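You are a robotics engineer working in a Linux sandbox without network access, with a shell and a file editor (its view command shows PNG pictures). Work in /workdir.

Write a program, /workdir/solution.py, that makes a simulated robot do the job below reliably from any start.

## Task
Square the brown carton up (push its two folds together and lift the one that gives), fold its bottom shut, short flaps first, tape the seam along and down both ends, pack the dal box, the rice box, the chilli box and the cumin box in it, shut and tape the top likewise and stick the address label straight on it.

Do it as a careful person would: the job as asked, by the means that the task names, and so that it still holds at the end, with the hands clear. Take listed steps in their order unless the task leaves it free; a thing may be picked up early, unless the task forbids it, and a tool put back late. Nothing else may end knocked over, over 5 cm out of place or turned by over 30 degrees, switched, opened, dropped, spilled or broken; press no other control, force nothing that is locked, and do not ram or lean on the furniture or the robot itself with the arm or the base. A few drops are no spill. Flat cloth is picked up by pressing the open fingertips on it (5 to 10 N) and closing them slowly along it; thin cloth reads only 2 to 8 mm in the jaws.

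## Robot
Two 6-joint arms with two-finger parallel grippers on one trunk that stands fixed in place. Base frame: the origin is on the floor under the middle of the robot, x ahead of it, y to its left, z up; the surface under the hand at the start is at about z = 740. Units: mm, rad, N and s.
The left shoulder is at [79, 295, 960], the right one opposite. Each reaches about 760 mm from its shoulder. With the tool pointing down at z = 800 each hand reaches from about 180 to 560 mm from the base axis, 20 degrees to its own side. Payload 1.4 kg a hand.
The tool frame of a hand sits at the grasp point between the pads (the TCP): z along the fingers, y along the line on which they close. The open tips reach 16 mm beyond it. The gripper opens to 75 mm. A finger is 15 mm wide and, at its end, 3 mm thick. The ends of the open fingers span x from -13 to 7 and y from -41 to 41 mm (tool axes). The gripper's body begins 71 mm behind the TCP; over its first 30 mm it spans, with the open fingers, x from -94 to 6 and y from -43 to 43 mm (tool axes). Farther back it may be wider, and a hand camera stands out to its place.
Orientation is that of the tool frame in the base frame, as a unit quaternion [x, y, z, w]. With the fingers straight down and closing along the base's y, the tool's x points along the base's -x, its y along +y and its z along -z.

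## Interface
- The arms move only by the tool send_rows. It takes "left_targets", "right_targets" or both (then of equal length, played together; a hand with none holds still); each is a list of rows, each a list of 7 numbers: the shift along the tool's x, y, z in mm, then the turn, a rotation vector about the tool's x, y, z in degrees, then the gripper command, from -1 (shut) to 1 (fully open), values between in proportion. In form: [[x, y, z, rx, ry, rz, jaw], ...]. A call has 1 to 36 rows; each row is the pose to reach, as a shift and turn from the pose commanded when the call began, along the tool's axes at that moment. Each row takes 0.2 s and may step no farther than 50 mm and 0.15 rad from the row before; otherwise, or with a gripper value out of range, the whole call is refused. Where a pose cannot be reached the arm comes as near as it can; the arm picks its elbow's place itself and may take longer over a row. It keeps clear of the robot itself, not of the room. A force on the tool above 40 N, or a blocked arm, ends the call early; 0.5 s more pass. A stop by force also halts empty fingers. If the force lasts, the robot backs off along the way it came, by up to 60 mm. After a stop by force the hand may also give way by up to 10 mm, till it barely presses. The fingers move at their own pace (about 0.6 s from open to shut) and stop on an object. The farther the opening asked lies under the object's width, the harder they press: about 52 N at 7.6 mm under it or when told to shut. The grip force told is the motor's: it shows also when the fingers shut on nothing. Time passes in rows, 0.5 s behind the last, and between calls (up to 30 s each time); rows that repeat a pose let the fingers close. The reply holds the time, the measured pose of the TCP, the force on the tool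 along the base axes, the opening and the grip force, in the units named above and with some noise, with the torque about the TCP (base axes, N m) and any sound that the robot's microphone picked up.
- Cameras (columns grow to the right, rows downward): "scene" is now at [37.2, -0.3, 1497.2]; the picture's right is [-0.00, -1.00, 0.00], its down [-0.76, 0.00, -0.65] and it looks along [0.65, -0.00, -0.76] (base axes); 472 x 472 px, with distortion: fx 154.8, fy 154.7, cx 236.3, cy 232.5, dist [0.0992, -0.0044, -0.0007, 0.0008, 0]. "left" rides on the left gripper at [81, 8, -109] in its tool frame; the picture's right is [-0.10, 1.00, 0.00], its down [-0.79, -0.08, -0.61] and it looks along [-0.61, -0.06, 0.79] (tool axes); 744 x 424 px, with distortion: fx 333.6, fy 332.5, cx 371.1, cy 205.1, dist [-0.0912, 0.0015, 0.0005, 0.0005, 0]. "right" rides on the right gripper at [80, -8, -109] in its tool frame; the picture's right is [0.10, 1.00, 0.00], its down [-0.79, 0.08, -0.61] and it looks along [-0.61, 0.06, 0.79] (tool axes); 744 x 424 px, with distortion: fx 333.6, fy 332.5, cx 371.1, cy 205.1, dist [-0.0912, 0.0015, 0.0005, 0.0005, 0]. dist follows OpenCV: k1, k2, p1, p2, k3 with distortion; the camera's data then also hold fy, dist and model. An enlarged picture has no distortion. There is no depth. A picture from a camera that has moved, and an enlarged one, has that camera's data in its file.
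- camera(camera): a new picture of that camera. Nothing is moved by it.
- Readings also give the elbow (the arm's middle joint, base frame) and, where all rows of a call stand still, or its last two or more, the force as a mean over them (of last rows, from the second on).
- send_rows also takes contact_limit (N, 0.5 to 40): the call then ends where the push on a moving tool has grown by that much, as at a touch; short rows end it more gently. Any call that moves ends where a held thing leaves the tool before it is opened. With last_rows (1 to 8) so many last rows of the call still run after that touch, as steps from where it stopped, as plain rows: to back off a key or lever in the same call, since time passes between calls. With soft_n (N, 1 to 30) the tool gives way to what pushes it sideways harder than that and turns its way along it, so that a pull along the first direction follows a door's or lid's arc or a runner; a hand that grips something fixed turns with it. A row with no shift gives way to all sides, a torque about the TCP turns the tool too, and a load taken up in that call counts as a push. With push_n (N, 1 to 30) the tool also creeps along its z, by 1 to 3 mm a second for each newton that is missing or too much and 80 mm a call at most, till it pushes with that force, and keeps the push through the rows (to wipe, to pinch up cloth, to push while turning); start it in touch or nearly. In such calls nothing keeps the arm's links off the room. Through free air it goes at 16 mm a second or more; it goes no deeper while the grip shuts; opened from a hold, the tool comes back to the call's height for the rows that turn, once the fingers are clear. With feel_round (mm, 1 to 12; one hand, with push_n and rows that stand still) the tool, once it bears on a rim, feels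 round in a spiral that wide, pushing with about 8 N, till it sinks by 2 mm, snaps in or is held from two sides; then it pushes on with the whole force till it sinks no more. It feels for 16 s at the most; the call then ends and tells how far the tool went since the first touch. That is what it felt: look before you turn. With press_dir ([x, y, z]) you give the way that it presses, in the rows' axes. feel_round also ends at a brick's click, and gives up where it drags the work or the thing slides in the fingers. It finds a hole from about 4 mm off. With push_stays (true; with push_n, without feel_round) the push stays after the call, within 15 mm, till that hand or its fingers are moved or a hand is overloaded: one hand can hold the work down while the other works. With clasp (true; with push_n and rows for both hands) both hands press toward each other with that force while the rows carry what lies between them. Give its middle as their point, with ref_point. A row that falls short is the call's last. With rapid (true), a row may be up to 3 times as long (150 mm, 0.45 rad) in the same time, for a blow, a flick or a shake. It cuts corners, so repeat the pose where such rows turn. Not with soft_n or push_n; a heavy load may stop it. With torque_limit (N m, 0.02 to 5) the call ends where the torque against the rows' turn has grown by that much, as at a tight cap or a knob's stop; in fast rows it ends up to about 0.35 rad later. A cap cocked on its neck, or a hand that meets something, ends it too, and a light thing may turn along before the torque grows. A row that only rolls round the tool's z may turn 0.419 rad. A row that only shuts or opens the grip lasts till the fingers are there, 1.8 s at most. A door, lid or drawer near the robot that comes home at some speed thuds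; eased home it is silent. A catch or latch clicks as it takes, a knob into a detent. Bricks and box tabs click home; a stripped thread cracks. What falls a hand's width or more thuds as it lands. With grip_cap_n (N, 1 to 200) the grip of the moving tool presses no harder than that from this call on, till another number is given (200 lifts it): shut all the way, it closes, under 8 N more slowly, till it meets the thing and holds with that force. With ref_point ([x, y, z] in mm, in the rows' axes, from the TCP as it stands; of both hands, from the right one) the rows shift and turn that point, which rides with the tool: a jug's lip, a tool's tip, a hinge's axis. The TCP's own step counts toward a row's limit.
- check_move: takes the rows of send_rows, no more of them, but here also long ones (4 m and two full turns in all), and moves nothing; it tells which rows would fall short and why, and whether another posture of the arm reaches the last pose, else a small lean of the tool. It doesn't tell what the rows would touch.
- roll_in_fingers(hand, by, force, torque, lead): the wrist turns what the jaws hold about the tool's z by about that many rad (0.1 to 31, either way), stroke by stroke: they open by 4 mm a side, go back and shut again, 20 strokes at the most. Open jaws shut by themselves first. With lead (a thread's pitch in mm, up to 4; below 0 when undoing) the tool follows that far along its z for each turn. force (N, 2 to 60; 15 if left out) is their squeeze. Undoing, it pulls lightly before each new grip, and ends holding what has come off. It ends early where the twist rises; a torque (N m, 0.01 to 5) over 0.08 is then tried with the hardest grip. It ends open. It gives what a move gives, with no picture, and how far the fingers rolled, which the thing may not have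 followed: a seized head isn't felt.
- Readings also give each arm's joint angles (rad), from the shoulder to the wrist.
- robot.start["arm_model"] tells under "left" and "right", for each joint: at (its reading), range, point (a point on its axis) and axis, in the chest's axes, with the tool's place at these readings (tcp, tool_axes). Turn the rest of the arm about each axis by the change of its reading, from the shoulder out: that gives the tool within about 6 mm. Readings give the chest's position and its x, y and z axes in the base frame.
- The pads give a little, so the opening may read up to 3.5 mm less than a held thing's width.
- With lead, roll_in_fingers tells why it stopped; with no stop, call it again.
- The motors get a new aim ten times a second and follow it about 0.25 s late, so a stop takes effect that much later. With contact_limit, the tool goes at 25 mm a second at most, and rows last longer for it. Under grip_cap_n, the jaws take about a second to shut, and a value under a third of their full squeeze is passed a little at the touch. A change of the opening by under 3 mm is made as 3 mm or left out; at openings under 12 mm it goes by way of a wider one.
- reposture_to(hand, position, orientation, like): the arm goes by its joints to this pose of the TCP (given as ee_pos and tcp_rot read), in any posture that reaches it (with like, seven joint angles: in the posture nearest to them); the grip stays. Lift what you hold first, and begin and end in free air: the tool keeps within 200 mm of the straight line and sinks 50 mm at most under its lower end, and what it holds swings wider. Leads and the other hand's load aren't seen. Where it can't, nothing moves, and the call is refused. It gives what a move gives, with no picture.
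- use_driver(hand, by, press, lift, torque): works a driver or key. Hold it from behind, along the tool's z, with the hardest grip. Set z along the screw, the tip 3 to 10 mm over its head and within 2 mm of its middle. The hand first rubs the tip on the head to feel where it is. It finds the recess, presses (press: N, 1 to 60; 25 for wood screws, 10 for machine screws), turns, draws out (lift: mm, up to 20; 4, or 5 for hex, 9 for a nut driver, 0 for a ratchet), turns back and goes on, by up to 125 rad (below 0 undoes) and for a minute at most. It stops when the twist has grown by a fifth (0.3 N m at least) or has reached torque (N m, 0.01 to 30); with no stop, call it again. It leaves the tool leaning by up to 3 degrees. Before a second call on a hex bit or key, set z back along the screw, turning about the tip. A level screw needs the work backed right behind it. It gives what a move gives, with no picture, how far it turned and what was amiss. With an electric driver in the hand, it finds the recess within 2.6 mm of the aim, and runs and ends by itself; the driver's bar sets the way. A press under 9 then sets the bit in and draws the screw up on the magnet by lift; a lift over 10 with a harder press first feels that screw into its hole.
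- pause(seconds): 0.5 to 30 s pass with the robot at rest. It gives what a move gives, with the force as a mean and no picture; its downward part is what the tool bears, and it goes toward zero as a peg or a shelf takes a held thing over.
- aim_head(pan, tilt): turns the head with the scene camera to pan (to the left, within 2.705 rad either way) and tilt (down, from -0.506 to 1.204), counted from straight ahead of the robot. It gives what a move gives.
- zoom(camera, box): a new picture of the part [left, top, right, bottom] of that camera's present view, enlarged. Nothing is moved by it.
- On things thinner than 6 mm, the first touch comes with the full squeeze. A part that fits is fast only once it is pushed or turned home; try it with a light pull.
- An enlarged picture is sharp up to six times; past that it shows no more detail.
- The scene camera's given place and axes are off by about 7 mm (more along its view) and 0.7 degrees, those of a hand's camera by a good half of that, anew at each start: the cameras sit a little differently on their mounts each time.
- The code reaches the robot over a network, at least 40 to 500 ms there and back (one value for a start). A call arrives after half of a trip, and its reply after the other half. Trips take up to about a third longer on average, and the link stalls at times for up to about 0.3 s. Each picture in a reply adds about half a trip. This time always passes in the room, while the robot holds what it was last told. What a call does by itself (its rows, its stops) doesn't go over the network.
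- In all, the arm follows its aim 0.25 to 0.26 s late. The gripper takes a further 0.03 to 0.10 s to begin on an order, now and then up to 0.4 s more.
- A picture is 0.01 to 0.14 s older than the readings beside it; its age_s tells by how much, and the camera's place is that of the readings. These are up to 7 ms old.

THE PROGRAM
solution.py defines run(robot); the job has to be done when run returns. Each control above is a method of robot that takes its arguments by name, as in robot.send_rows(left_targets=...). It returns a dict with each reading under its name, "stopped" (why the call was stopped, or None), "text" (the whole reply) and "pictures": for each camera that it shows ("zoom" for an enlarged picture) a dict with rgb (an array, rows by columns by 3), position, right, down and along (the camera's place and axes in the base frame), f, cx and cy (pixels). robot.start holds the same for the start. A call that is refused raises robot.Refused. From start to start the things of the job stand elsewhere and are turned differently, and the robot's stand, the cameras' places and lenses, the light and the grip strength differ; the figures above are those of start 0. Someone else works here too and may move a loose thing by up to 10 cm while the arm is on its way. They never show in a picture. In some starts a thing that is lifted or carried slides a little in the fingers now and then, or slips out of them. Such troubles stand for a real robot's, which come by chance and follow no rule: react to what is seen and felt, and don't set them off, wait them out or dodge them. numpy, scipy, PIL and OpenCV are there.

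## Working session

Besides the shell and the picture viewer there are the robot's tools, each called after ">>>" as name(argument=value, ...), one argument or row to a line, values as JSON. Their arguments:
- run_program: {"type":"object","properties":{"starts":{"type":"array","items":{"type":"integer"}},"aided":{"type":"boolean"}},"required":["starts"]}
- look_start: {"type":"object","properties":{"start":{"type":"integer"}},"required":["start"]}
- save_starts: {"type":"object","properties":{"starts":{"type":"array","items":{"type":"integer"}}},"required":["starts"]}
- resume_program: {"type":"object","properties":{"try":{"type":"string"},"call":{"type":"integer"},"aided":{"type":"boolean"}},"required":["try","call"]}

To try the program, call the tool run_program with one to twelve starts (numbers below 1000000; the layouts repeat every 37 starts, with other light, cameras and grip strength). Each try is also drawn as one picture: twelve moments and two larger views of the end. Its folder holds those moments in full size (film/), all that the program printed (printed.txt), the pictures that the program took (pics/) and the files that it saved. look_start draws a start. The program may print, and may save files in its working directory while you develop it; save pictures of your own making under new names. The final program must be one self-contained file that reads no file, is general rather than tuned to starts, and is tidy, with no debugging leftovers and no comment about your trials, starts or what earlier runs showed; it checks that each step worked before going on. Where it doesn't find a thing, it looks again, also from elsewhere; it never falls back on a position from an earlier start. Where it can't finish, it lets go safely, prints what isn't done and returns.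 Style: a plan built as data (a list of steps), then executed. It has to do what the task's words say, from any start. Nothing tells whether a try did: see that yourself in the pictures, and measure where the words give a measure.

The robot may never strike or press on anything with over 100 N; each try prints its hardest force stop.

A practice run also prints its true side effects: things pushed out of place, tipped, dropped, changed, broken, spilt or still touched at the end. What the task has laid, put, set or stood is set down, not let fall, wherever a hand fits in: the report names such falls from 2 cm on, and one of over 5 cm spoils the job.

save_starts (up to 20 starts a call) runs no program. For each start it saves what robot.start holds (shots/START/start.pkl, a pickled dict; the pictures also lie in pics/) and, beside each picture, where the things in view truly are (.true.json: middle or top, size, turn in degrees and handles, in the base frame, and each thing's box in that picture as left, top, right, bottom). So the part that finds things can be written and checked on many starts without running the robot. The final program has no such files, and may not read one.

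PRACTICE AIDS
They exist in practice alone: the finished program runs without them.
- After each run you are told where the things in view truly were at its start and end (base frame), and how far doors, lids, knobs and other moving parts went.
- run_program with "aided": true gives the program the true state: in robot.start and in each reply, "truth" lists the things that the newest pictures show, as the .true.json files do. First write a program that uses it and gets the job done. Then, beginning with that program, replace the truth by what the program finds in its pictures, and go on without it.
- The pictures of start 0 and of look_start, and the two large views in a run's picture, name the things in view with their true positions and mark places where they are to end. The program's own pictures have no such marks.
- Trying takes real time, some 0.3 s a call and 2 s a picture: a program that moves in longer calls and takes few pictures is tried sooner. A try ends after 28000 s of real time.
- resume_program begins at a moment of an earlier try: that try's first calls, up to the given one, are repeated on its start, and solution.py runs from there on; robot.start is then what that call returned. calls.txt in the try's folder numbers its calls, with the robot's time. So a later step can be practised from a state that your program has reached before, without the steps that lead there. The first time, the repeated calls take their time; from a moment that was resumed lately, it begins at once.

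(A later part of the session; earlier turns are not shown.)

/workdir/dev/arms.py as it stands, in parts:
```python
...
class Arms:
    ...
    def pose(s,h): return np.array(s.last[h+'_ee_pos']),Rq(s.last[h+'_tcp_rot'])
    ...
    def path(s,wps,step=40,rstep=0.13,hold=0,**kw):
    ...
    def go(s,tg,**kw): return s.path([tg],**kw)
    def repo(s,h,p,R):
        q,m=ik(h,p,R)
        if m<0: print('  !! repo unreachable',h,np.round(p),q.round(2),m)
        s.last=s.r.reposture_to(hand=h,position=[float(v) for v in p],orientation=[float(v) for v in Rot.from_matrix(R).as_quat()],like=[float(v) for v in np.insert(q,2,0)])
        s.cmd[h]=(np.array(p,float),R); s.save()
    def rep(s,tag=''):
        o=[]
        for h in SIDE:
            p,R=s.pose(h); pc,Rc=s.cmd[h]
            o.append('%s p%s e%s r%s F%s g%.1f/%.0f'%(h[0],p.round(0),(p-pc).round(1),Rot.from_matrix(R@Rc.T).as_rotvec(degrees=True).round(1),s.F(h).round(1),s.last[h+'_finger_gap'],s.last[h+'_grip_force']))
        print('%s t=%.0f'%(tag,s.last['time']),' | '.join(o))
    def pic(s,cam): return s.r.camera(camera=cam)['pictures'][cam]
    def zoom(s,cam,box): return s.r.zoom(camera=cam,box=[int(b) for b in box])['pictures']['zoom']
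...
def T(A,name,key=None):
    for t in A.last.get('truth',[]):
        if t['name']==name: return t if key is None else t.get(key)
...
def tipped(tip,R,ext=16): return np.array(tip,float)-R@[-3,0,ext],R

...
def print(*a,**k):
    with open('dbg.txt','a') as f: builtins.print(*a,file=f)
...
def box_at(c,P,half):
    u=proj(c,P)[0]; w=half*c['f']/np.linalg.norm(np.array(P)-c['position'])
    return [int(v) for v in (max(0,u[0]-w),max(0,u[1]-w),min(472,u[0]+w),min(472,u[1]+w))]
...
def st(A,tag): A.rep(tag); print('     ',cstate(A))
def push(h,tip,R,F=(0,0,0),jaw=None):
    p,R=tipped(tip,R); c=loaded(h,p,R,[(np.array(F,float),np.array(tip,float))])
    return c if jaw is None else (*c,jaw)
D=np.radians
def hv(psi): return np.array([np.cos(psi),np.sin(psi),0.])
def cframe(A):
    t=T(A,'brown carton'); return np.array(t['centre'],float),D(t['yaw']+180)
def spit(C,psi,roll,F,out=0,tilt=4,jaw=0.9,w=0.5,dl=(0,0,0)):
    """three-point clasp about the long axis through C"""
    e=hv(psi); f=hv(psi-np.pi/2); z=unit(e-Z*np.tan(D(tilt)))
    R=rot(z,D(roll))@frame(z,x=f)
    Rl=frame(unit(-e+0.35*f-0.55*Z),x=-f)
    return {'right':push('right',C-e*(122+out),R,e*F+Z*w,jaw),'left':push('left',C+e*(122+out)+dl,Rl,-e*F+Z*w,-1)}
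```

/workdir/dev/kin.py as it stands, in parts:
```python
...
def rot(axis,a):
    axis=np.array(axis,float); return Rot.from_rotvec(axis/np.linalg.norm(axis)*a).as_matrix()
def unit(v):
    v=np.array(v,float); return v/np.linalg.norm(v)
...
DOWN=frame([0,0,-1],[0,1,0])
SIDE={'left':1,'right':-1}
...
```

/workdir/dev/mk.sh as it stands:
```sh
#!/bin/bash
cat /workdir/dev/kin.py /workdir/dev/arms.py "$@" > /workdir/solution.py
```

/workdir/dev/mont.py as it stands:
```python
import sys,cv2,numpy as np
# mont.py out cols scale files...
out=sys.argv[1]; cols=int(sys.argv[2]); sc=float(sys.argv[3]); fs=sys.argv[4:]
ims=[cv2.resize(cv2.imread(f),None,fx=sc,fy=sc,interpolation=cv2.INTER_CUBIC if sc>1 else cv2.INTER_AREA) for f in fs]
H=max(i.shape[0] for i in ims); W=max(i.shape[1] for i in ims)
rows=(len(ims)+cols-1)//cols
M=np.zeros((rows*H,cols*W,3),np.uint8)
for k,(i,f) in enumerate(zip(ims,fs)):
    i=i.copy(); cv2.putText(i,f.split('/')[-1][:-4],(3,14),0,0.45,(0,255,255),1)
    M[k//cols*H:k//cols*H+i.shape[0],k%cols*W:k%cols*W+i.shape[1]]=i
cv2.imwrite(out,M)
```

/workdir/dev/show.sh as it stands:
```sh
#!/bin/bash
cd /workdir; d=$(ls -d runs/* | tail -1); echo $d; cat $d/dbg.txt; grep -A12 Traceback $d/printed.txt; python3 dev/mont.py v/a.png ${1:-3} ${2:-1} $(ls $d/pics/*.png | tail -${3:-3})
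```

```bash
cd /workdir; cat > dev/e10.py <<'E'
def run(robot):
    A=Arms(robot); robot.aim_head(pan=0,tilt=0.95)
    A.go({'left':(np.array([330,330,960.]),DOWN),'right':(np.array([330,-300,960.]),DOWN)}); c=A.pic('scene'); r=A.r.zoom(camera='scene',box=box_at(c,[450,0,800],330)); A.last=r
    t=T(A,'brown carton inside'); Rz=rot([0,0,1],np.radians(t['yaw']+90)); C=np.array(t['top'])*[1,1,0]+Rz@[44.5,0,0]; print(C,t)
    W=lambda y,z,x=0:C+Rz@[x,y,z]
    lean=lambda a,f=15:Rz@rot([0,1,0],D(-f))@rot([1,0,0],D(a))@DOWN
    A.go({'left':(*tipped(W(135,820),lean(-40)),-1),'right':(*tipped(W(-310,820),lean(35)),-1)},hold=2)
    BOX=box_at(c,W(0,850),280); A.mem['BOX']=BOX
    A.go({'left':tipped(W(135,736),lean(-40)),'right':tipped(W(-310,736),lean(35))},step=15,hold=2); A.rep()
    z0={h:736+A.pose(h)[0][2]-A.cmd[h][0][2] for h in SIDE}; print(z0)
    def cmd(th,out=0,P=None):
        if P is None: P=np.interp(th,[9,15,25,40,60,90],[20,15,10,5,2,1])
        s=np.interp(th,[15,100],[0,-20]); t=D(th); r=170
        Q=W(-120-s-r*np.cos(t)-out,z0['right']+r*np.sin(t)); L=W(121-s,z0['left']+np.interp(th,[40,80],[0,8])); u=unit(L-Q)
        return {'left':push('left',L,lean(-np.interp(th,[15,80],[40,50])),-P*u*[1,1,0]-[0,0,np.interp(th,[30,50],[3,0])]),'right':push('right',Q,lean(np.interp(th,[2,60],[35,50])),u*P)}
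    A.path([cmd(2,15,0),cmd(2,0,3)],step=6,hold=1); A.go(cmd(2),step=12); st(A,'pushed')
    th0=2
    for th in (11,26,59,101):
        A.path([cmd(a) for a in range(th0+3,th+1,3)],hold=1); th0=th; st(A,'th%d'%th)
    A.zoom('scene',BOX)
E
dev/mk.sh dev/e10.py
```

```text
(no output)
```

>>> run_program(
  starts=[16],
  aided=true,
)

```text
start 16: the program ran to its end; ended at 27 s after 13 calls; force stops 0; side effects: none; picture: runs/026_start16/film.png
truly, at the start (base frame, mm): dal box middle [372.0, 427.0, 773.0], turned 86.0 degrees; brown carton inside top [401.0, 131.0, 828.0], turned -102.0 degrees; rice box middle [542.0, 328.0, 773.0], turned 105.0 degrees; chilli box middle [669.0, 252.0, 770.0], turned -30.0 degrees; cumin box middle [648.0, 404.0, 770.0], turned -69.0 degrees; address label middle [752.0, -316.0, 815.0], turned -53.0 degrees; brown carton back bottom flap middle [319.0, -26.0, 752.0], turned to 0.0 degrees (shut 90.0, open 0.0); brown carton back wall middle [411.0, -45.0, 752.0], turned to 178.0 degrees (shut 90.0, open 0.0); brown carton left bottom flap middle [364.0, 174.0, 749.0], turned to 0.0 degrees (shut 90.0, open 0.0); brown carton front bottom flap middle [353.0, 141.0, 742.0], turned to 0.0 degrees (shut 90.0, open 0.0); brown carton left wall middle [452.0, 156.0, 749.0], turned to 2.0 degrees (shut 90.0, open 0.0); brown carton back top flap middle [503.0, -63.0, 752.0], turned to 0.0 degrees (shut 90.0, open 0.0); brown carton left top flap middle [540.0, 138.0, 749.0], turned to 0.0 degrees (shut 90.0, open 0.0); brown carton front top flap middle [537.0, 103.0, 742.0], turned to 0.0 degrees (shut 90.0, open 0.0); red tape gun middle [477.0, -354.0, 769.0], turned 3.0 degrees
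truly, at the end (base frame, mm): dal box middle [372.0, 427.0, 773.0], turned 86.0 degrees; brown carton inside top [404.0, 139.0, 828.0], turned -102.0 degrees; rice box middle [549.0, 329.0, 773.0], turned 109.0 degrees; chilli box middle [669.0, 252.0, 770.0], turned -30.0 degrees; cumin box middle [648.0, 404.0, 770.0], turned -69.0 degrees; address label middle [752.0, -316.0, 815.0], turned -53.0 degrees; brown carton left wall middle [455.0, 164.0, 749.0], turned to 2.0 degrees (shut 90.0, open 0.0); brown carton left bottom flap middle [367.0, 183.0, 749.0], turned to 0.0 degrees (shut 90.0, open 0.0); brown carton left top flap middle [543.0, 145.0, 749.0], turned to 0.0 degrees (shut 90.0, open 0.0); brown carton front bottom flap middle [356.0, 149.0, 742.0], turned to 0.0 degrees (shut 90.0, open 0.0); brown carton back wall middle [412.0, -37.0, 752.0], turned to 178.0 degrees (shut 90.0, open 0.0); brown carton front top flap middle [540.0, 110.0, 742.0], turned to 0.0 degrees (shut 90.0, open 0.0); brown carton back bottom flap middle [321.0, -17.0, 752.0], turned to 0.0 degrees (shut 90.0, open 0.0); brown carton back top flap middle [504.0, -56.0, 752.0], turned to 0.0 degrees (shut 90.0, open 0.0); red tape gun middle [477.0, -354.0, 769.0], turned 3.0 degrees; leaflet middle [852.0, 31.0, 873.0], turned -87.0 degrees
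truly, parts that move: brown carton back bottom flap turns from 90 (shut) to 0 (open) degrees: 0 at the start, 0 to 0 on the way, 0 at the end; brown carton back wall turns from 90 (shut) to 0 (open) degrees: 178 at the start, 178 to 178 on the way, 178 at the end; brown carton left bottom flap turns from 90 (shut) to 0 (open) degrees: 0 at the start, 0 to 0 on the way, 0 at the end; brown carton front bottom flap turns from 90 (shut) to 0 (open) degrees: 0 at the start, 0 to 0 on the way, 0 at the end; brown carton left wall turns from 90 (shut) to 0 (open) degrees: 2 at the start, 2 to 2 on the way, 2 at the end; brown carton back top flap turns from 90 (shut) to 0 (open) degrees: 0 at the start, 0 to 0 on the way, 0 at the end; brown carton left top flap turns from 90 (shut) to 0 (open) degrees: 0 at the start, 0 to 0 on the way, 0 at the end; brown carton front top flap turns from 90 (shut) to 0 (open) degrees: 0 at the start, 0 to 0 on the way, 0 at the end
```

```bash
cd /workdir; dev/show.sh 2 1 2
```

```text
runs/026_start16
[444.52756823 121.74792976   0.        ] {'name': 'brown carton inside', 'top': [401.0, 131.0, 828.0], 'size': [228.0, 158.0], 'yaw': -102.0}
 t=10 l p[476. 261. 771.] e[ 7.1 -4.5 23.6] r[-2.  -1.7  0.1] F[-6.4 -1.4  9.3] g0.0/34 | r p[ 374. -189.  756.] e[ 1.5 -0.2  8.1] r[ 0.9 -0.2  0.1] F[-2.1 -2.7  8.2] g0.0/38
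{'left': np.float64(759.6373833482062), 'right': np.float64(744.1166152915281)}
pushed t=15 l p[421. 179. 793.] e[1.  0.6 0.3] r[ 0.2 -0.4 -0.2] F[ 0.6  1.  -0.8] g0.0/34 | r p[ 388. -108.  811.] e[-1.  -1.6 -1.6] r[-0.4  0.2 -0.2] F[-0.4  0.6  0. ] g0.0/38
      i:([404,139,828],-102,None) lw:2 bw:178 lbf:0 fbf:0 bbf:0 ltf:0 ftf:0 btf:0
th11 t=17 l p[424. 183. 789.] e[ 0.1 -1.  -0.5] r[ 0.  -0.  -0.2] F[0.7 0.  0.4] g0.0/34 | r p[ 383. -114.  828.] e[-1.   0.2 -1.3] r[0.  0.3 0.2] F[ 0.3  1.4 -0.6] g0.0/38
      i:([404,139,828],-102,None) lw:2 bw:178 lbf:0 fbf:0 bbf:0 ltf:0 ftf:0 btf:0
th26 t=19 l p[444. 217. 777.] e[ 0.1 -2.5  3.6] r[-0.6 -0.3 -0.3] F[-4.3 -1.9  0.1] g0.0/34 | r p[ 380. -126.  844.] e[-1.4  0.2 -2.1] r[0.3 0.3 0.2] F[ 0.8 -0.8 -0.7] g0.0/39
      i:([404,139,828],-102,None) lw:2 bw:178 lbf:0 fbf:0 bbf:0 ltf:0 ftf:0 btf:0
th59 t=23 l p[464. 253. 778.] e[-0.4 -1.5  1.7] r[0.1 0.1 0.1] F[-1.7 -0.7  0.6] g0.0/34 | r p[394. -79. 899.] e[-0.5 -0.9 -0.9] r[-0.3  0.   0.1] F[0.5 0.6 0.1] g0.0/39
      i:([404,139,828],-102,None) lw:2 bw:178 lbf:0 fbf:0 bbf:0 ltf:0 ftf:0 btf:0
th101 t=26 l p[470. 267. 782.] e[ 0.7 -2.9  3.9] r[-0.3 -0.   0.1] F[-0.8 -0.7  0.7] g0.0/34 | r p[420.  43. 919.] e[-1.3 -2.6 -0.2] r[ 0.3 -0.1  0.2] F[-2.1 -1.4  0.7] g0.0/39
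      i:([404,139,828],-102,None) lw:2 bw:178 lbf:0 fbf:0 bbf:0 ltf:0 ftf:0 btf:0
```

```bash
cd /workdir; cat >> dev/arms.py <<'E'
def yawed(a,pitch=0): return rot(Z,a)@rot([0,1,0],-pitch)@DOWN
def movebox(A,name,to,yaw_to,h='left'):
    t=T(A,name); c=np.array(t['centre'],float); a=(D(t['yaw'])+np.pi/2)%np.pi-np.pi/2; b=a+(D(yaw_to)-a+np.pi/2)%np.pi-np.pi/2
    z=740+t['size'][2]-15; P=lambda p,dz=0:np.array([p[0],p[1],z+dz])
    A.path([{h:(P(c,100),yawed(a),1)},{h:(P(c),yawed(a))}],hold=1); A.go({h:(P(c),yawed(a),-1)},hold=3,grip_cap_n=15)
    A.path([{h:(P(c,85),yawed(a))},{h:(P(to,85),yawed(b))},{h:(P(to,2),yawed(b))}],hold=1); A.path([{h:(P(to,2),yawed(b),1)}]*3+[{h:(P(to,120),yawed(b))}],grip_cap_n=200)
E
python3 - <<'E'
s=open('/workdir/dev/e10.py').read()
s=s.replace("    W=lambda y,z,x=0","    movebox(A,'rice box',(480,520),90)\n    W=lambda y,z,x=0").replace("np.interp(th,[15,100],[0,-20])","np.interp(th,[15,100],[0,10])")
s+='''    A.path([{**cmd(101),'left':tipped(W(170,770),lean(-50))},{**cmd(101),'left':tipped(W(260,900),lean(-40))}])
    def top(th,r,F,sh):
        return {'right':push('right',W(-130-sh-r*np.cos(D(th)),744+r*np.sin(D(th))),lean(np.interp(th,[101,135],[50,25])),[0,0,-F])}
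    for th in (110,125,135):
        A.path([top(a,168,np.interp(a,[101,120],[0,4]),0) for a in range(th0+3,th+1,3)],hold=1); th0=th; st(A,'th%d'%th)
    A.zoom('scene',BOX)
    A.path([top(a,190,0,0) for a in range(135,80,-5)]+[top(80,230,0,0)],hold=2); st(A,'off'); A.zoom('scene',BOX)
'''
open('/workdir/dev/e10.py','w').write(s)
E
dev/mk.sh dev/e10.py
```

```text
(no output)
```

>>> run_program(
  starts=[16],
  aided=true,
)

```text
start 16: the program ran to its end; ended at 54 s after 24 calls; force stops 0; side effects: none; picture: runs/027_start16/film.png
truly, at the start (base frame, mm): dal box middle [372.0, 427.0, 773.0], turned 86.0 degrees; brown carton inside top [401.0, 131.0, 828.0], turned -102.0 degrees; rice box middle [542.0, 328.0, 773.0], turned 105.0 degrees; chilli box middle [669.0, 252.0, 770.0], turned -30.0 degrees; cumin box middle [648.0, 404.0, 770.0], turned -69.0 degrees; address label middle [752.0, -316.0, 815.0], turned -53.0 degrees; brown carton back bottom flap middle [319.0, -26.0, 752.0], turned to 0.0 degrees (shut 90.0, open 0.0); brown carton back wall middle [411.0, -45.0, 752.0], turned to 178.0 degrees (shut 90.0, open 0.0); brown carton left bottom flap middle [364.0, 174.0, 749.0], turned to 0.0 degrees (shut 90.0, open 0.0); brown carton front bottom flap middle [353.0, 141.0, 742.0], turned to 0.0 degrees (shut 90.0, open 0.0); brown carton left wall middle [452.0, 156.0, 749.0], turned to 2.0 degrees (shut 90.0, open 0.0); brown carton back top flap middle [503.0, -63.0, 752.0], turned to 0.0 degrees (shut 90.0, open 0.0); brown carton left top flap middle [540.0, 138.0, 749.0], turned to 0.0 degrees (shut 90.0, open 0.0); brown carton front top flap middle [537.0, 103.0, 742.0], turned to 0.0 degrees (shut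 90.0, open 0.0); red tape gun middle [477.0, -354.0, 769.0], turned 3.0 degrees
truly, at the end (base frame, mm): brown carton middle [448.0, 108.0, 742.0], turned -101.0 degrees; dal box middle [374.0, 440.0, 773.0], turned 89.0 degrees; brown carton inside top [404.0, 116.0, 828.0], turned -101.0 degrees; rice box middle [474.0, 516.0, 773.0], turned 95.0 degrees; chilli box middle [669.0, 252.0, 770.0], turned -30.0 degrees; cumin box middle [648.0, 404.0, 770.0], turned -69.0 degrees; address label middle [752.0, -316.0, 815.0], turned -53.0 degrees; brown carton right wall middle [423.0, -23.0, 828.0], turned to 82.4 degrees (shut 90.0, open 0.0); brown carton left wall middle [469.0, 216.0, 828.0], turned to 82.4 degrees (shut 90.0, open 0.0); brown carton back wall middle [444.0, 86.0, 914.0], turned to 97.6 degrees (shut 90.0, open 0.0); brown carton right bottom flap middle [335.0, -6.0, 828.0], turned to -0.0 degrees (shut 90.0, open 0.0); brown carton left bottom flap middle [380.0, 233.0, 828.0], turned to 0.0 degrees (shut 90.0, open 0.0); brown carton back bottom flap middle [352.0, 103.0, 914.0], turned to 0.0 degrees (shut 90.0, open 0.0); brown carton left top flap middle [557.0, 199.0, 828.0], turned to 0.0 degrees (shut 90.0, open 0.0); brown carton right top flap middle [511.0, -40.0, 828.0], turned to -0.0 degrees (shut 90.0, open 0.0); brown carton back top flap middle [536.0, 68.0, 914.0], turned to 0.0 degrees (shut 90.0, open 0.0)
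truly, parts that move: brown carton back bottom flap turns from 90 (shut) to 0 (open) degrees: 0 at the start, 0 to 0 on the way, 0 at the end; brown carton back wall turns from 90 (shut) to 0 (open) degrees: 178 at the start, 45 to 178 on the way, 97.6 at the end; brown carton left bottom flap turns from 90 (shut) to 0 (open) degrees: 0 at the start, 0 to 0 on the way, 0 at the end; brown carton front bottom flap turns from 90 (shut) to 0 (open) degrees: 0 at the start, 0 to 0 on the way, 0 at the end; brown carton left wall turns from 90 (shut) to 0 (open) degrees: 2 at the start, 2 to 135 on the way, 82.4 at the end; brown carton back top flap turns from 90 (shut) to 0 (open) degrees: 0 at the start, 0 to 0 on the way, 0 at the end; brown carton left top flap turns from 90 (shut) to 0 (open) degrees: 0 at the start, 0 to 0 on the way, 0 at the end; brown carton front top flap turns from 90 (shut) to 0 (open) degrees: 0 at the start, 0 to 0 on the way, 0 at the end
```

```bash
cd /workdir; dev/show.sh 3 1 3
```

```text
runs/027_start16
[444.52756823 121.74792976   0.        ] {'name': 'brown carton inside', 'top': [401.0, 131.0, 828.0], 'size': [228.0, 158.0], 'yaw': -102.0}
 t=24 l p[470. 266. 749.] e[0.9 0.8 2.1] r[ 0.2  0.1 -0.2] F[-0.8 -0.3  1. ] g0.0/38 | r p[ 373. -189.  756.] e[0.9 0.  8.5] r[ 0.8 -0.2  0. ] F[-2.5 -3.3  7.2] g0.0/39
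{'left': np.float64(738.1373833482062), 'right': np.float64(744.5166152915282)}
pushed t=29 l p[462. 245. 750.] e[ 43.7  67.1 -20.1] r[ 13.3 -12.2   1.5] F[ 5.4 19.   4.8] g0.0/38 | r p[ 378. -162.  768.] e[ -8.9 -53.4 -41.2] r[-13.2   5.2  -8. ] F[ -2.3 -18.6   1.2] g0.0/38
      i:([403,133,828],-101,None) lw:2.1 bw:177.9 lbf:0 fbf:0 bbf:0 ltf:0 ftf:0 btf:0
th11 t=31 l p[459. 245. 750.] e[ 36.9  61.  -17.1] r[ 12.  -10.1   1.2] F[ 1.9 15.6  2.8] g0.0/38 | r p[ 380. -162.  788.] e[ -2.1 -46.7 -37.1] r[-12.1   3.5  -7.2] F[ -1.2 -15.4   0.1] g0.0/38
      i:([403,131,828],-101,None) lw:9.5 bw:170.5 lbf:0 fbf:0 bbf:0 ltf:0 ftf:0 btf:0
th26 t=33 l p[459. 247. 750.] e[16.9 30.9 -2. ] r[ 6.4 -4.1  1. ] F[1.4 8.3 2.7] g0.0/38 | r p[ 379. -155.  826.] e[ -0.4 -23.8 -18.5] r[-5.9  1.3 -3.3] F[-1.5 -5.8  0. ] g0.0/38
      i:([402,132,830],-101,None) lw:20.7 bw:159.3 lbf:0 fbf:0 bbf:0 ltf:0 ftf:0 btf:0
th59 t=37 l p[461. 251. 748.] e[-0.3 10.9 -6. ] r[ 3.1  0.1 -0. ] F[-1.1  2.   0. ] g0.0/38 | r p[ 391. -102.  895.] e[-0.2 -7.9 -4.6] r[-1.4  1.1 -1.4] F[-1.2 -3.4  0.9] g0.0/38
      i:([403,131,829],-101,None) lw:53.4 bw:126.6 lbf:0 fbf:0 bbf:0 ltf:0 ftf:0 btf:0
th101 t=41 l p[465. 251. 751.] e[ 1.5 10.1 -5.2] r[ 3.  -0.3  0.3] F[-0.4  1.2 -1.2] g0.0/39 | r p[419.  17. 931.] e[ 3.6  0.6 12.1] r[ 1.4 -1.4  0.2] F[-2.6 -2.4  2.6] g0.0/39
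      i:([405,128,832],-101,None) lw:98.3 bw:81.7 lbf:0 fbf:0 bbf:0 ltf:0 ftf:0 btf:0
  !! unreachable left 5 6 [495. 387. 911.] [-0.39  1.27  0.24  1.89  0.87 -0.79] -0.36
  ## None ['left hand out of reach, approached as far as the arm can: row 5 (row 5: joint 4 at its end (1 is at the shoulder); short by 21.0 mm and 0.017 rad)']
th110 t=45 l p[486. 352. 860.] e[0.4 0.  0.5] r[ 0.1 -0.1  0.1] F[-0.6  0.5 -0.6] g0.0/39 | r p[427.  50. 924.] e[10.1 14.3 23.6] r[ 4.8 -3.3  0.9] F[-1.  -0.1  5.2] g0.0/38
      C:([449,122,742],-101,0) i:([405,131,828],-101,None) lw:108.3 rw:108.3 bw:71.7 lbf:-0 rbf:-0 bbf:0 ltf:-0 rtf:-0 btf:0
th125 t=47 l p[486. 352. 860.] e[0.4 0.  0.5] r[ 0.1 -0.1  0.1] F[-0.4 -1.2 -0.5] g0.0/39 | r p[430.  95. 898.] e[11.5 26.3 29.4] r[ 7.  -3.8  0.7] F[-0.6  2.4  4. ] g0.0/38
      C:([447,113,742],-101,0) i:([403,121,828],-101,None) lw:128.2 rw:128.2 bw:51.8 lbf:-0 rbf:-0 bbf:0 ltf:-0 rtf:-0 btf:0
th135 t=49 l p[486. 351. 860.] e[ 0.3 -0.1  0.6] r[ 0.1 -0.1  0.1] F[-0.5 -1.9  0.1] g0.0/38 | r p[427. 100. 886.] e[ 3.9  9.8 31.4] r[ 4.2 -1.3  0.4] F[-1.9 -3.6  9.2] g0.0/39
      C:([443,98,742],-101,0) i:([399,106,828],-101,None) lw:135 rw:135 bw:45 lbf:0 rbf:-0 fbf:0 bbf:0 ltf:0 rtf:-0
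off t=54 l p[487. 353. 860.] e[1.1 1.4 0. ] r[ 0.3 -0.4  0.1] F[ 0.9  0.7 -0.4] g0.0/38 | r p[398. -54. 967.] e[ -3.2   1.  -12.6] r[-1.8  1.8 -0.5] F[-0.5  0.5 -0.2] g0.0/39
      C:([448,108,742],-101,0) i:([404,116,828],-101,None) lw:82.6 rw:82.6 bw:97.4 lbf:0 rbf:-0 bbf:0 ltf:0 rtf:-0 btf:0
```

```bash
cd /workdir; cat > dev/e11.py <<'E'
def run(robot):
    A=Arms(robot); BOX=A.mem['BOX']; C,psi=cframe(A); P=lambda z,dy=0:C*[1,1,0]+[0,dy,z]
    s=spit(P(900),psi,10,0,50,6); A.repo('right',*s['right'][:2]); A.go(s); A.go(spit(P(840),psi,10,0,40,6))
    A.path([spit(P(840),psi,10,0,10,6),spit(P(840),psi,10,2,0,6)],step=8,hold=1); st(A,'touch')
    A.go(spit(P(840),psi,10,8,0,6),step=8,hold=1); st(A,'clasp'); A.zoom('scene',BOX)
    A.go(spit(P(900,-20),psi,10,8,0,5),step=12,hold=1); st(A,'up'); A.zoom('scene',BOX)
    for z,r in ((935,40),(935,70),(915,100)):
        A.go(spit(P(z,-40),psi,r,8,0,4),step=12,rstep=0.08,hold=1); st(A,'r%d'%r); A.zoom('scene',BOX)
    A.go(spit(P(877,-40),psi,100,8,0,4,w=0),step=8,hold=1); st(A,'down')
    A.path([spit(P(877,-40),psi,100,0,0,4,w=0),spit(P(877,-40),psi,100,0,30,4,w=0)],step=8,hold=1); st(A,'free'); A.zoom('scene',BOX)
E
dev/mk.sh dev/e11.py
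```

```text
(no output)
```

>>> resume_program(
  try="027_start16",
  call=24,
  aided=true,
)

```text
start 16: the program crashed; ended at 54 s after 0 calls; force stops 0; side effects: none; picture: runs/028_start16/film.png
truly, at the start (base frame, mm): dal box middle [372.0, 427.0, 773.0], turned 86.0 degrees; brown carton inside top [401.0, 131.0, 828.0], turned -102.0 degrees; rice box middle [542.0, 328.0, 773.0], turned 105.0 degrees; chilli box middle [669.0, 252.0, 770.0], turned -30.0 degrees; cumin box middle [648.0, 404.0, 770.0], turned -69.0 degrees; address label middle [752.0, -316.0, 815.0], turned -53.0 degrees; brown carton back bottom flap middle [319.0, -26.0, 752.0], turned to 0.0 degrees (shut 90.0, open 0.0); brown carton back wall middle [411.0, -45.0, 752.0], turned to 178.0 degrees (shut 90.0, open 0.0); brown carton left bottom flap middle [364.0, 174.0, 749.0], turned to 0.0 degrees (shut 90.0, open 0.0); brown carton front bottom flap middle [353.0, 141.0, 742.0], turned to 0.0 degrees (shut 90.0, open 0.0); brown carton left wall middle [452.0, 156.0, 749.0], turned to 2.0 degrees (shut 90.0, open 0.0); brown carton back top flap middle [503.0, -63.0, 752.0], turned to 0.0 degrees (shut 90.0, open 0.0); brown carton left top flap middle [540.0, 138.0, 749.0], turned to 0.0 degrees (shut 90.0, open 0.0); brown carton front top flap middle [537.0, 103.0, 742.0], turned to 0.0 degrees (shut 90.0, open 0.0); red tape gun middle [477.0, -354.0, 769.0], turned 3.0 degrees
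truly, at the end (base frame, mm): brown carton middle [448.0, 108.0, 742.0], turned -101.0 degrees; dal box middle [374.0, 440.0, 773.0], turned 89.0 degrees; brown carton inside top [404.0, 116.0, 828.0], turned -101.0 degrees; rice box middle [474.0, 516.0, 773.0], turned 95.0 degrees; chilli box middle [669.0, 252.0, 770.0], turned -30.0 degrees; cumin box middle [648.0, 404.0, 770.0], turned -69.0 degrees; address label middle [752.0, -316.0, 815.0], turned -53.0 degrees; brown carton right wall middle [423.0, -23.0, 828.0], turned to 82.4 degrees (shut 90.0, open 0.0); brown carton left wall middle [469.0, 216.0, 828.0], turned to 82.4 degrees (shut 90.0, open 0.0); brown carton back wall middle [444.0, 86.0, 914.0], turned to 97.6 degrees (shut 90.0, open 0.0); brown carton right bottom flap middle [335.0, -6.0, 828.0], turned to -0.0 degrees (shut 90.0, open 0.0); brown carton left bottom flap middle [380.0, 233.0, 828.0], turned to 0.0 degrees (shut 90.0, open 0.0); brown carton back bottom flap middle [352.0, 103.0, 914.0], turned to 0.0 degrees (shut 90.0, open 0.0); brown carton left top flap middle [557.0, 199.0, 828.0], turned to 0.0 degrees (shut 90.0, open 0.0); brown carton right top flap middle [511.0, -40.0, 828.0], turned to -0.0 degrees (shut 90.0, open 0.0); brown carton back top flap middle [536.0, 68.0, 914.0], turned to 0.0 degrees (shut 90.0, open 0.0)
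truly, parts that move: brown carton back bottom flap turns from 90 (shut) to 0 (open) degrees: 0 at the start, 0 to 0 on the way, 0 at the end; brown carton back wall turns from 90 (shut) to 0 (open) degrees: 178 at the start, 45 to 178 on the way, 97.6 at the end; brown carton left bottom flap turns from 90 (shut) to 0 (open) degrees: 0 at the start, 0 to 0 on the way, 0 at the end; brown carton front bottom flap turns from 90 (shut) to 0 (open) degrees: 0 at the start, 0 to 0 on the way, 0 at the end; brown carton left wall turns from 90 (shut) to 0 (open) degrees: 2 at the start, 2 to 135 on the way, 82.4 at the end; brown carton back top flap turns from 90 (shut) to 0 (open) degrees: 0 at the start, 0 to 0 on the way, 0 at the end; brown carton left top flap turns from 90 (shut) to 0 (open) degrees: 0 at the start, 0 to 0 on the way, 0 at the end; brown carton front top flap turns from 90 (shut) to 0 (open) degrees: 0 at the start, 0 to 0 on the way, 0 at the end
Traceback (most recent call last):
  File "solution.py", line 232, in run
    A=Arms(robot); BOX=A.mem['BOX']; C,psi=cframe(A); P=lambda z,dy=0:C*[1,1,0]+[0,dy,z]
                                           ~~~~~~^^^
  File "solution.py", line 218, in cframe
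    t=T(A,'brown carton'); return np.array(t['centre'],float),D(t['yaw']+180)
                                           ~^^^^^^^^^^
TypeError: 'NoneType' object is not subscriptable
```

```bash
cd /workdir; dev/show.sh 3 1 6
```

```text
runs/028_start16
restored 53.6 54.0
Traceback (most recent call last):
  File "solution.py", line 232, in run
    A=Arms(robot); BOX=A.mem['BOX']; C,psi=cframe(A); P=lambda z,dy=0:C*[1,1,0]+[0,dy,z]
                                           ~~~~~~^^^
  File "solution.py", line 218, in cframe
    t=T(A,'brown carton'); return np.array(t['centre'],float),D(t['yaw']+180)
                                           ~^^^^^^^^^^
TypeError: 'NoneType' object is not subscriptable
```

View /workdir/v/a.png

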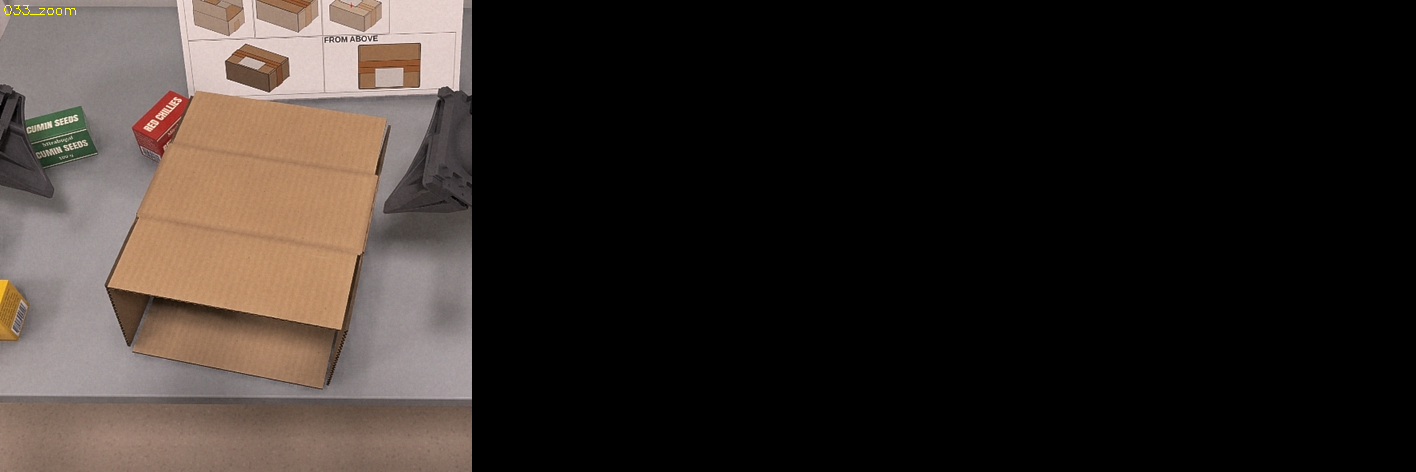

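```bash
cd /workdir; cat >> dev/arms.py <<'E'
def cframe(A,lying=True):
    t=T(A,'brown carton inside'); psi=D(t['yaw']+180)
    return np.array(t['top'],float)+lying*44.5*hv(psi-np.pi/2),psi
E
dev/mk.sh dev/e11.py
```

```text
(no output)
```

>>> resume_program(
  try="027_start16",
  call=24,
  aided=true,
)

```text
start 16: the program crashed; ended at 54 s after 0 calls; force stops 0; side effects: none; picture: runs/029_start16/film.png
truly, at the start (base frame, mm): dal box middle [372.0, 427.0, 773.0], turned 86.0 degrees; brown carton inside top [401.0, 131.0, 828.0], turned -102.0 degrees; rice box middle [542.0, 328.0, 773.0], turned 105.0 degrees; chilli box middle [669.0, 252.0, 770.0], turned -30.0 degrees; cumin box middle [648.0, 404.0, 770.0], turned -69.0 degrees; address label middle [752.0, -316.0, 815.0], turned -53.0 degrees; brown carton back bottom flap middle [319.0, -26.0, 752.0], turned to 0.0 degrees (shut 90.0, open 0.0); brown carton back wall middle [411.0, -45.0, 752.0], turned to 178.0 degrees (shut 90.0, open 0.0); brown carton left bottom flap middle [364.0, 174.0, 749.0], turned to 0.0 degrees (shut 90.0, open 0.0); brown carton front bottom flap middle [353.0, 141.0, 742.0], turned to 0.0 degrees (shut 90.0, open 0.0); brown carton left wall middle [452.0, 156.0, 749.0], turned to 2.0 degrees (shut 90.0, open 0.0); brown carton back top flap middle [503.0, -63.0, 752.0], turned to 0.0 degrees (shut 90.0, open 0.0); brown carton left top flap middle [540.0, 138.0, 749.0], turned to 0.0 degrees (shut 90.0, open 0.0); brown carton front top flap middle [537.0, 103.0, 742.0], turned to 0.0 degrees (shut 90.0, open 0.0); red tape gun middle [477.0, -354.0, 769.0], turned 3.0 degrees
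truly, at the end (base frame, mm): brown carton middle [448.0, 108.0, 742.0], turned -101.0 degrees; dal box middle [374.0, 440.0, 773.0], turned 89.0 degrees; rice box middle [474.0, 516.0, 773.0], turned 95.0 degrees; chilli box middle [669.0, 252.0, 770.0], turned -30.0 degrees; cumin box middle [648.0, 404.0, 770.0], turned -69.0 degrees; address label middle [752.0, -316.0, 815.0], turned -53.0 degrees; brown carton right wall middle [423.0, -23.0, 828.0], turned to 82.4 degrees (shut 90.0, open 0.0); brown carton left wall middle [469.0, 216.0, 828.0], turned to 82.4 degrees (shut 90.0, open 0.0); brown carton back wall middle [444.0, 86.0, 914.0], turned to 97.6 degrees (shut 90.0, open 0.0); brown carton right bottom flap middle [335.0, -6.0, 828.0], turned to -0.0 degrees (shut 90.0, open 0.0); brown carton left bottom flap middle [380.0, 233.0, 828.0], turned to 0.0 degrees (shut 90.0, open 0.0); brown carton back bottom flap middle [352.0, 103.0, 914.0], turned to 0.0 degrees (shut 90.0, open 0.0); brown carton left top flap middle [557.0, 199.0, 828.0], turned to 0.0 degrees (shut 90.0, open 0.0); brown carton right top flap middle [511.0, -40.0, 828.0], turned to -0.0 degrees (shut 90.0, open 0.0); brown carton back top flap middle [536.0, 68.0, 914.0], turned to 0.0 degrees (shut 90.0, open 0.0); brown carton front bottom flap middle [356.0, 125.0, 742.0], turned to 0.0 degrees (shut 90.0, open 0.0)
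truly, parts that move: brown carton back bottom flap turns from 90 (shut) to 0 (open) degrees: 0 at the start, 0 to 0 on the way, 0 at the end; brown carton back wall turns from 90 (shut) to 0 (open) degrees: 178 at the start, 97.6 to 178 on the way, 97.6 at the end; brown carton left bottom flap turns from 90 (shut) to 0 (open) degrees: 0 at the start, 0 to 0 on the way, 0 at the end; brown carton front bottom flap turns from 90 (shut) to 0 (open) degrees: 0 at the start, 0 to 0 on the way, 0 at the end; brown carton left wall turns from 90 (shut) to 0 (open) degrees: 2 at the start, 2 to 82.4 on the way, 82.4 at the end; brown carton back top flap turns from 90 (shut) to 0 (open) degrees: 0 at the start, 0 to 0 on the way, 0 at the end; brown carton left top flap turns from 90 (shut) to 0 (open) degrees: 0 at the start, 0 to 0 on the way, 0 at the end; brown carton front top flap turns from 90 (shut) to 0 (open) degrees: 0 at the start, 0 to 0 on the way, 0 at the end
Traceback (most recent call last):
  File "solution.py", line 235, in run
    A=Arms(robot); BOX=A.mem['BOX']; C,psi=cframe(A); P=lambda z,dy=0:C*[1,1,0]+[0,dy,z]
                                           ~~~~~~^^^
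  File "solution.py", line 232, in cframe
    t=T(A,'brown carton inside'); psi=D(t['yaw']+180)
                                        ~^^^^^^^
TypeError: 'NoneType' object is not subscriptable
```

```bash
cd /workdir; dev/show.sh 3 1 6
```

```text
runs/029_start16
restored 53.6 54.0
Traceback (most recent call last):
  File "solution.py", line 235, in run
    A=Arms(robot); BOX=A.mem['BOX']; C,psi=cframe(A); P=lambda z,dy=0:C*[1,1,0]+[0,dy,z]
                                           ~~~~~~^^^
  File "solution.py", line 232, in cframe
    t=T(A,'brown carton inside'); psi=D(t['yaw']+180)
                                        ~^^^^^^^
TypeError: 'NoneType' object is not subscriptable
```

View /workdir/v/a.png

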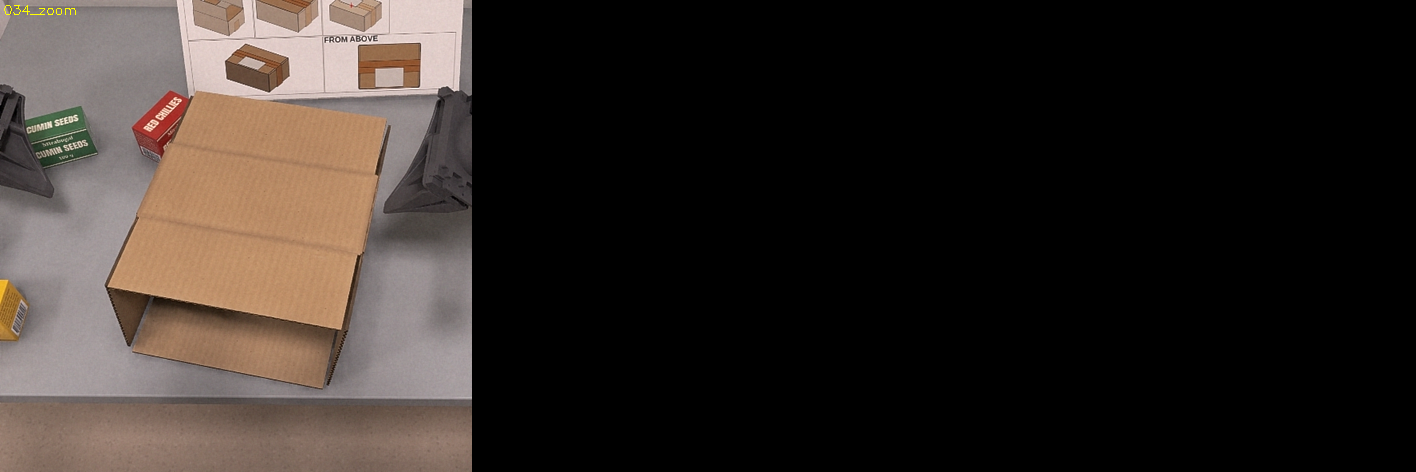

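```bash
cd /workdir; sed -i 's/C,psi=cframe(A)/C,psi=np.array([446,97,0.]),D(79)/' dev/e11.py; dev/mk.sh dev/e11.py
```

```text
(no output)
```

>>> resume_program(
  try="027_start16",
  call=24,
  aided=true,
)

```text
start 16: the program ran to its end; ended at 82 s after 17 calls; force stops 0; side effects: kit carton back is still touched; picture: runs/030_start16/film.png
truly, at the start (base frame, mm): dal box middle [372.0, 427.0, 773.0], turned 86.0 degrees; brown carton inside top [401.0, 131.0, 828.0], turned -102.0 degrees; rice box middle [542.0, 328.0, 773.0], turned 105.0 degrees; chilli box middle [669.0, 252.0, 770.0], turned -30.0 degrees; cumin box middle [648.0, 404.0, 770.0], turned -69.0 degrees; address label middle [752.0, -316.0, 815.0], turned -53.0 degrees; brown carton back bottom flap middle [319.0, -26.0, 752.0], turned to 0.0 degrees (shut 90.0, open 0.0); brown carton back wall middle [411.0, -45.0, 752.0], turned to 178.0 degrees (shut 90.0, open 0.0); brown carton left bottom flap middle [364.0, 174.0, 749.0], turned to 0.0 degrees (shut 90.0, open 0.0); brown carton front bottom flap middle [353.0, 141.0, 742.0], turned to 0.0 degrees (shut 90.0, open 0.0); brown carton left wall middle [452.0, 156.0, 749.0], turned to 2.0 degrees (shut 90.0, open 0.0); brown carton back top flap middle [503.0, -63.0, 752.0], turned to 0.0 degrees (shut 90.0, open 0.0); brown carton left top flap middle [540.0, 138.0, 749.0], turned to 0.0 degrees (shut 90.0, open 0.0); brown carton front top flap middle [537.0, 103.0, 742.0], turned to 0.0 degrees (shut 90.0, open 0.0); red tape gun middle [477.0, -354.0, 769.0], turned 3.0 degrees
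truly, at the end (base frame, mm): brown carton middle [431.0, 121.0, 745.0], turned -93.0 degrees; dal box middle [374.0, 440.0, 773.0], turned 89.0 degrees; rice box middle [474.0, 516.0, 773.0], turned 95.0 degrees; chilli box middle [669.0, 252.0, 770.0], turned -30.0 degrees; cumin box middle [648.0, 404.0, 770.0], turned -69.0 degrees; address label middle [752.0, -316.0, 815.0], turned -53.0 degrees; brown carton back wall middle [443.0, 115.0, 918.0], turned to 91.8 degrees (shut 90.0, open 0.0); brown carton left wall middle [443.0, 240.0, 832.0], turned to 88.2 degrees (shut 90.0, open 0.0); brown carton right wall middle [431.0, -4.0, 832.0], turned to 88.2 degrees (shut 90.0, open 0.0); brown carton left top flap middle [532.0, 236.0, 826.0], turned to 0.0 degrees (shut 90.0, open 0.0); brown carton back top flap middle [536.0, 111.0, 912.0], turned to 0.1 degrees (shut 90.0, open 0.0); brown carton right bottom flap middle [341.0, 1.0, 838.0], turned to -0.0 degrees (shut 90.0, open 0.0); brown carton left bottom flap middle [353.0, 244.0, 838.0], turned to 0.0 degrees (shut 90.0, open 0.0); brown carton back bottom flap middle [349.0, 120.0, 925.0], turned to 0.1 degrees (shut 90.0, open 0.0); brown carton right top flap middle [521.0, -8.0, 825.0], turned to -0.0 degrees (shut 90.0, open 0.0); brown carton front top flap middle [525.0, 117.0, 742.0], turned to 4.0 degrees (shut 90.0, open 0.0)
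truly, parts that move: brown carton back bottom flap turns from 90 (shut) to 0 (open) degrees: 0 at the start, 0 to 0.1 on the way, 0.1 at the end; brown carton back wall turns from 90 (shut) to 0 (open) degrees: 178 at the start, 84.1 to 178 on the way, 91.8 at the end; brown carton left bottom flap turns from 90 (shut) to 0 (open) degrees: 0 at the start, 0 to 0 on the way, 0 at the end; brown carton front bottom flap turns from 90 (shut) to 0 (open) degrees: 0 at the start, 0 to 0 on the way, 0 at the end; brown carton left wall turns from 90 (shut) to 0 (open) degrees: 2 at the start, 2 to 95.9 on the way, 88.2 at the end; brown carton back top flap turns from 90 (shut) to 0 (open) degrees: 0 at the start, 0 to 0.1 on the way, 0.1 at the end; brown carton left top flap turns from 90 (shut) to 0 (open) degrees: 0 at the start, 0 to 0 on the way, 0 at the end; brown carton front top flap turns from 90 (shut) to 0 (open) degrees: 0 at the start, 0 to 4 on the way, 4 at the end
```

```bash
cd /workdir; dev/show.sh 3 1 6
```

```text
runs/030_start16
restored 53.6 54.0
  !! unreachable right 1 2 [416. -78. 844.] [ 0.24  0.84  2.54 -1.57  0.44 -1.62] -0.03
  !! unreachable right 1 8 [419. -63. 844.] [ 0.28  0.84  2.51 -1.57  0.49 -1.6 ] -0.04
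touch t=62 l p[466. 234. 849.] e[ 4.3 10.1 -2.2] r[ 1.3 -1.5  0.3] F[ 1.5  4.3 -1.7] g0.0/39 | r p[426. -40. 849.] e[ 4.3 -5.9  1.9] r[-0.5 -0.1 -1.2] F[-0.5 -3.2  1.3] g71.4/0
      C:([449,108,742],-100,0) lw:86.7 rw:86.7 bw:93.3 lbf:0 rbf:-0 fbf:0 bbf:0 ltf:0 rtf:-0 btf:0
  !! unreachable right 2 4 [415. -23. 855.] [ 0.39  0.85  2.44 -1.58  0.52 -1.57] -0.04
clasp t=63 l p[462. 230. 851.] e[ 9.9 23.5 -8.4] r[ 3.9 -3.5  1.3] F[-1.9  6.9 -0.5] g0.0/38 | r p[425. -37. 850.] e[  9.6 -14.2  -4.9] r[-1.3  1.4 -3.3] F[-1.7 -7.2 -0.7] g71.1/0
      C:([437,89,742],-97,0) lw:95.9 rw:95.9 bw:84.1 lbf:0 rbf:-0 bbf:0 ltf:0 rtf:-0 ftf:0 btf:0
  !! unreachable right 0 7 [415. -27. 864.] [ 0.38  0.81  2.46 -1.55  0.51 -1.57] -0.02
up t=66 l p[460. 210. 905.] e[  7.5  23.  -15. ] r[ 3.9 -2.6  1.8] F[ 1.   6.  -1.1] g0.0/38 | r p[424. -58. 901.] e[ 10.1 -14.2 -11.3] r[-0.9  2.1 -4.3] F[-0.2 -7.1 -1.3] g71.1/0
      C:([435,71,794],-97,1) i:([392,75,881],-97,None) lw:94.9 rw:94.9 bw:85.1 lbf:0 rbf:-0 bbf:0 ltf:0 rtf:-0 btf:0
r40 t=70 l p[451. 170. 953.] e[-0.3  2.4 -1.9] r[ 0.6 -0.1  0. ] F[-3.8 -1.  -0.2] g0.0/39 | r p[414. -64. 941.] e[-0.5  0.7 -3.3] r[-0.2 -0.1  0.1] F[-0.4  0.9 -1.2] g71.4/0
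      C:([431,121,742],-93,0) lw:75.4 rw:75.4 bw:104.6 lbf:0 rbf:-0 bbf:0.1 ltf:0 rtf:-0 ftf:0.8 btf:0.1
r70 t=73 l p[451. 169. 953.] e[-0.4  2.3 -1.7] r[ 0.6 -0.1  0. ] F[ 0.4 -0.6  0.2] g0.0/38 | r p[415. -65. 942.] e[-0.6  0.3 -0.2] r[-0.1  0.   0.3] F[-0.2  0.3 -0.8] g71.4/0
      C:([431,121,742],-93,0) lw:75.4 rw:75.4 bw:104.6 lbf:0 rbf:-0 bbf:0.1 ltf:0 rtf:-0 ftf:0.8 btf:0.1
r100 t=76 l p[452. 170. 936.] e[0.7 2.7 1.7] r[ 0.6 -0.5 -0. ] F[ 1.5  0.9 -0.1] g0.0/39 | r p[415. -66. 921.] e[-1.3  0.3  0.2] r[-0.1 -0.1  0.1] F[-1.5  0.2  0.4] g71.4/0
      C:([431,121,742],-93,0) lw:75.4 rw:75.4 bw:104.6 lbf:0 rbf:-0 bbf:0.1 ltf:0 rtf:-0 ftf:0.8 btf:0.1
down t=79 l p[452. 167. 910.] e[ 0.6 -0.6 16.5] r[-2.2 -0.5  0. ] F[-0.7  0.3  4.1] g0.0/38 | r p[416. -67. 882.] e[-0.6 -0.5  1.2] r[-0.  -0.2  0.1] F[-0.1  0.1  1.9] g71.4/0
      C:([431,121,742],-93,0) lw:74.2 rw:74.2 bw:105.8 lbf:0 rbf:-0 bbf:0.1 ltf:0 rtf:-0 ftf:0.8 btf:0.1
free t=81 l p[465. 210. 916.] e[-4.8 -9.9 32.6] r[-5.9  2.1  0.7] F[-3.7 -0.7  6.3] g0.0/39 | r p[ 414. -108.  873.] e[ 0.2  0.4 -2.2] r[ 0.2  0.  -0. ] F[-0.3  1.3 -0.7] g71.4/0
      C:([431,121,745],-93,4) lw:88.2 rw:88.2 bw:91.8 lbf:0 rbf:-0 bbf:0.1 ltf:0 rtf:-0 ftf:4 btf:0.1
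```

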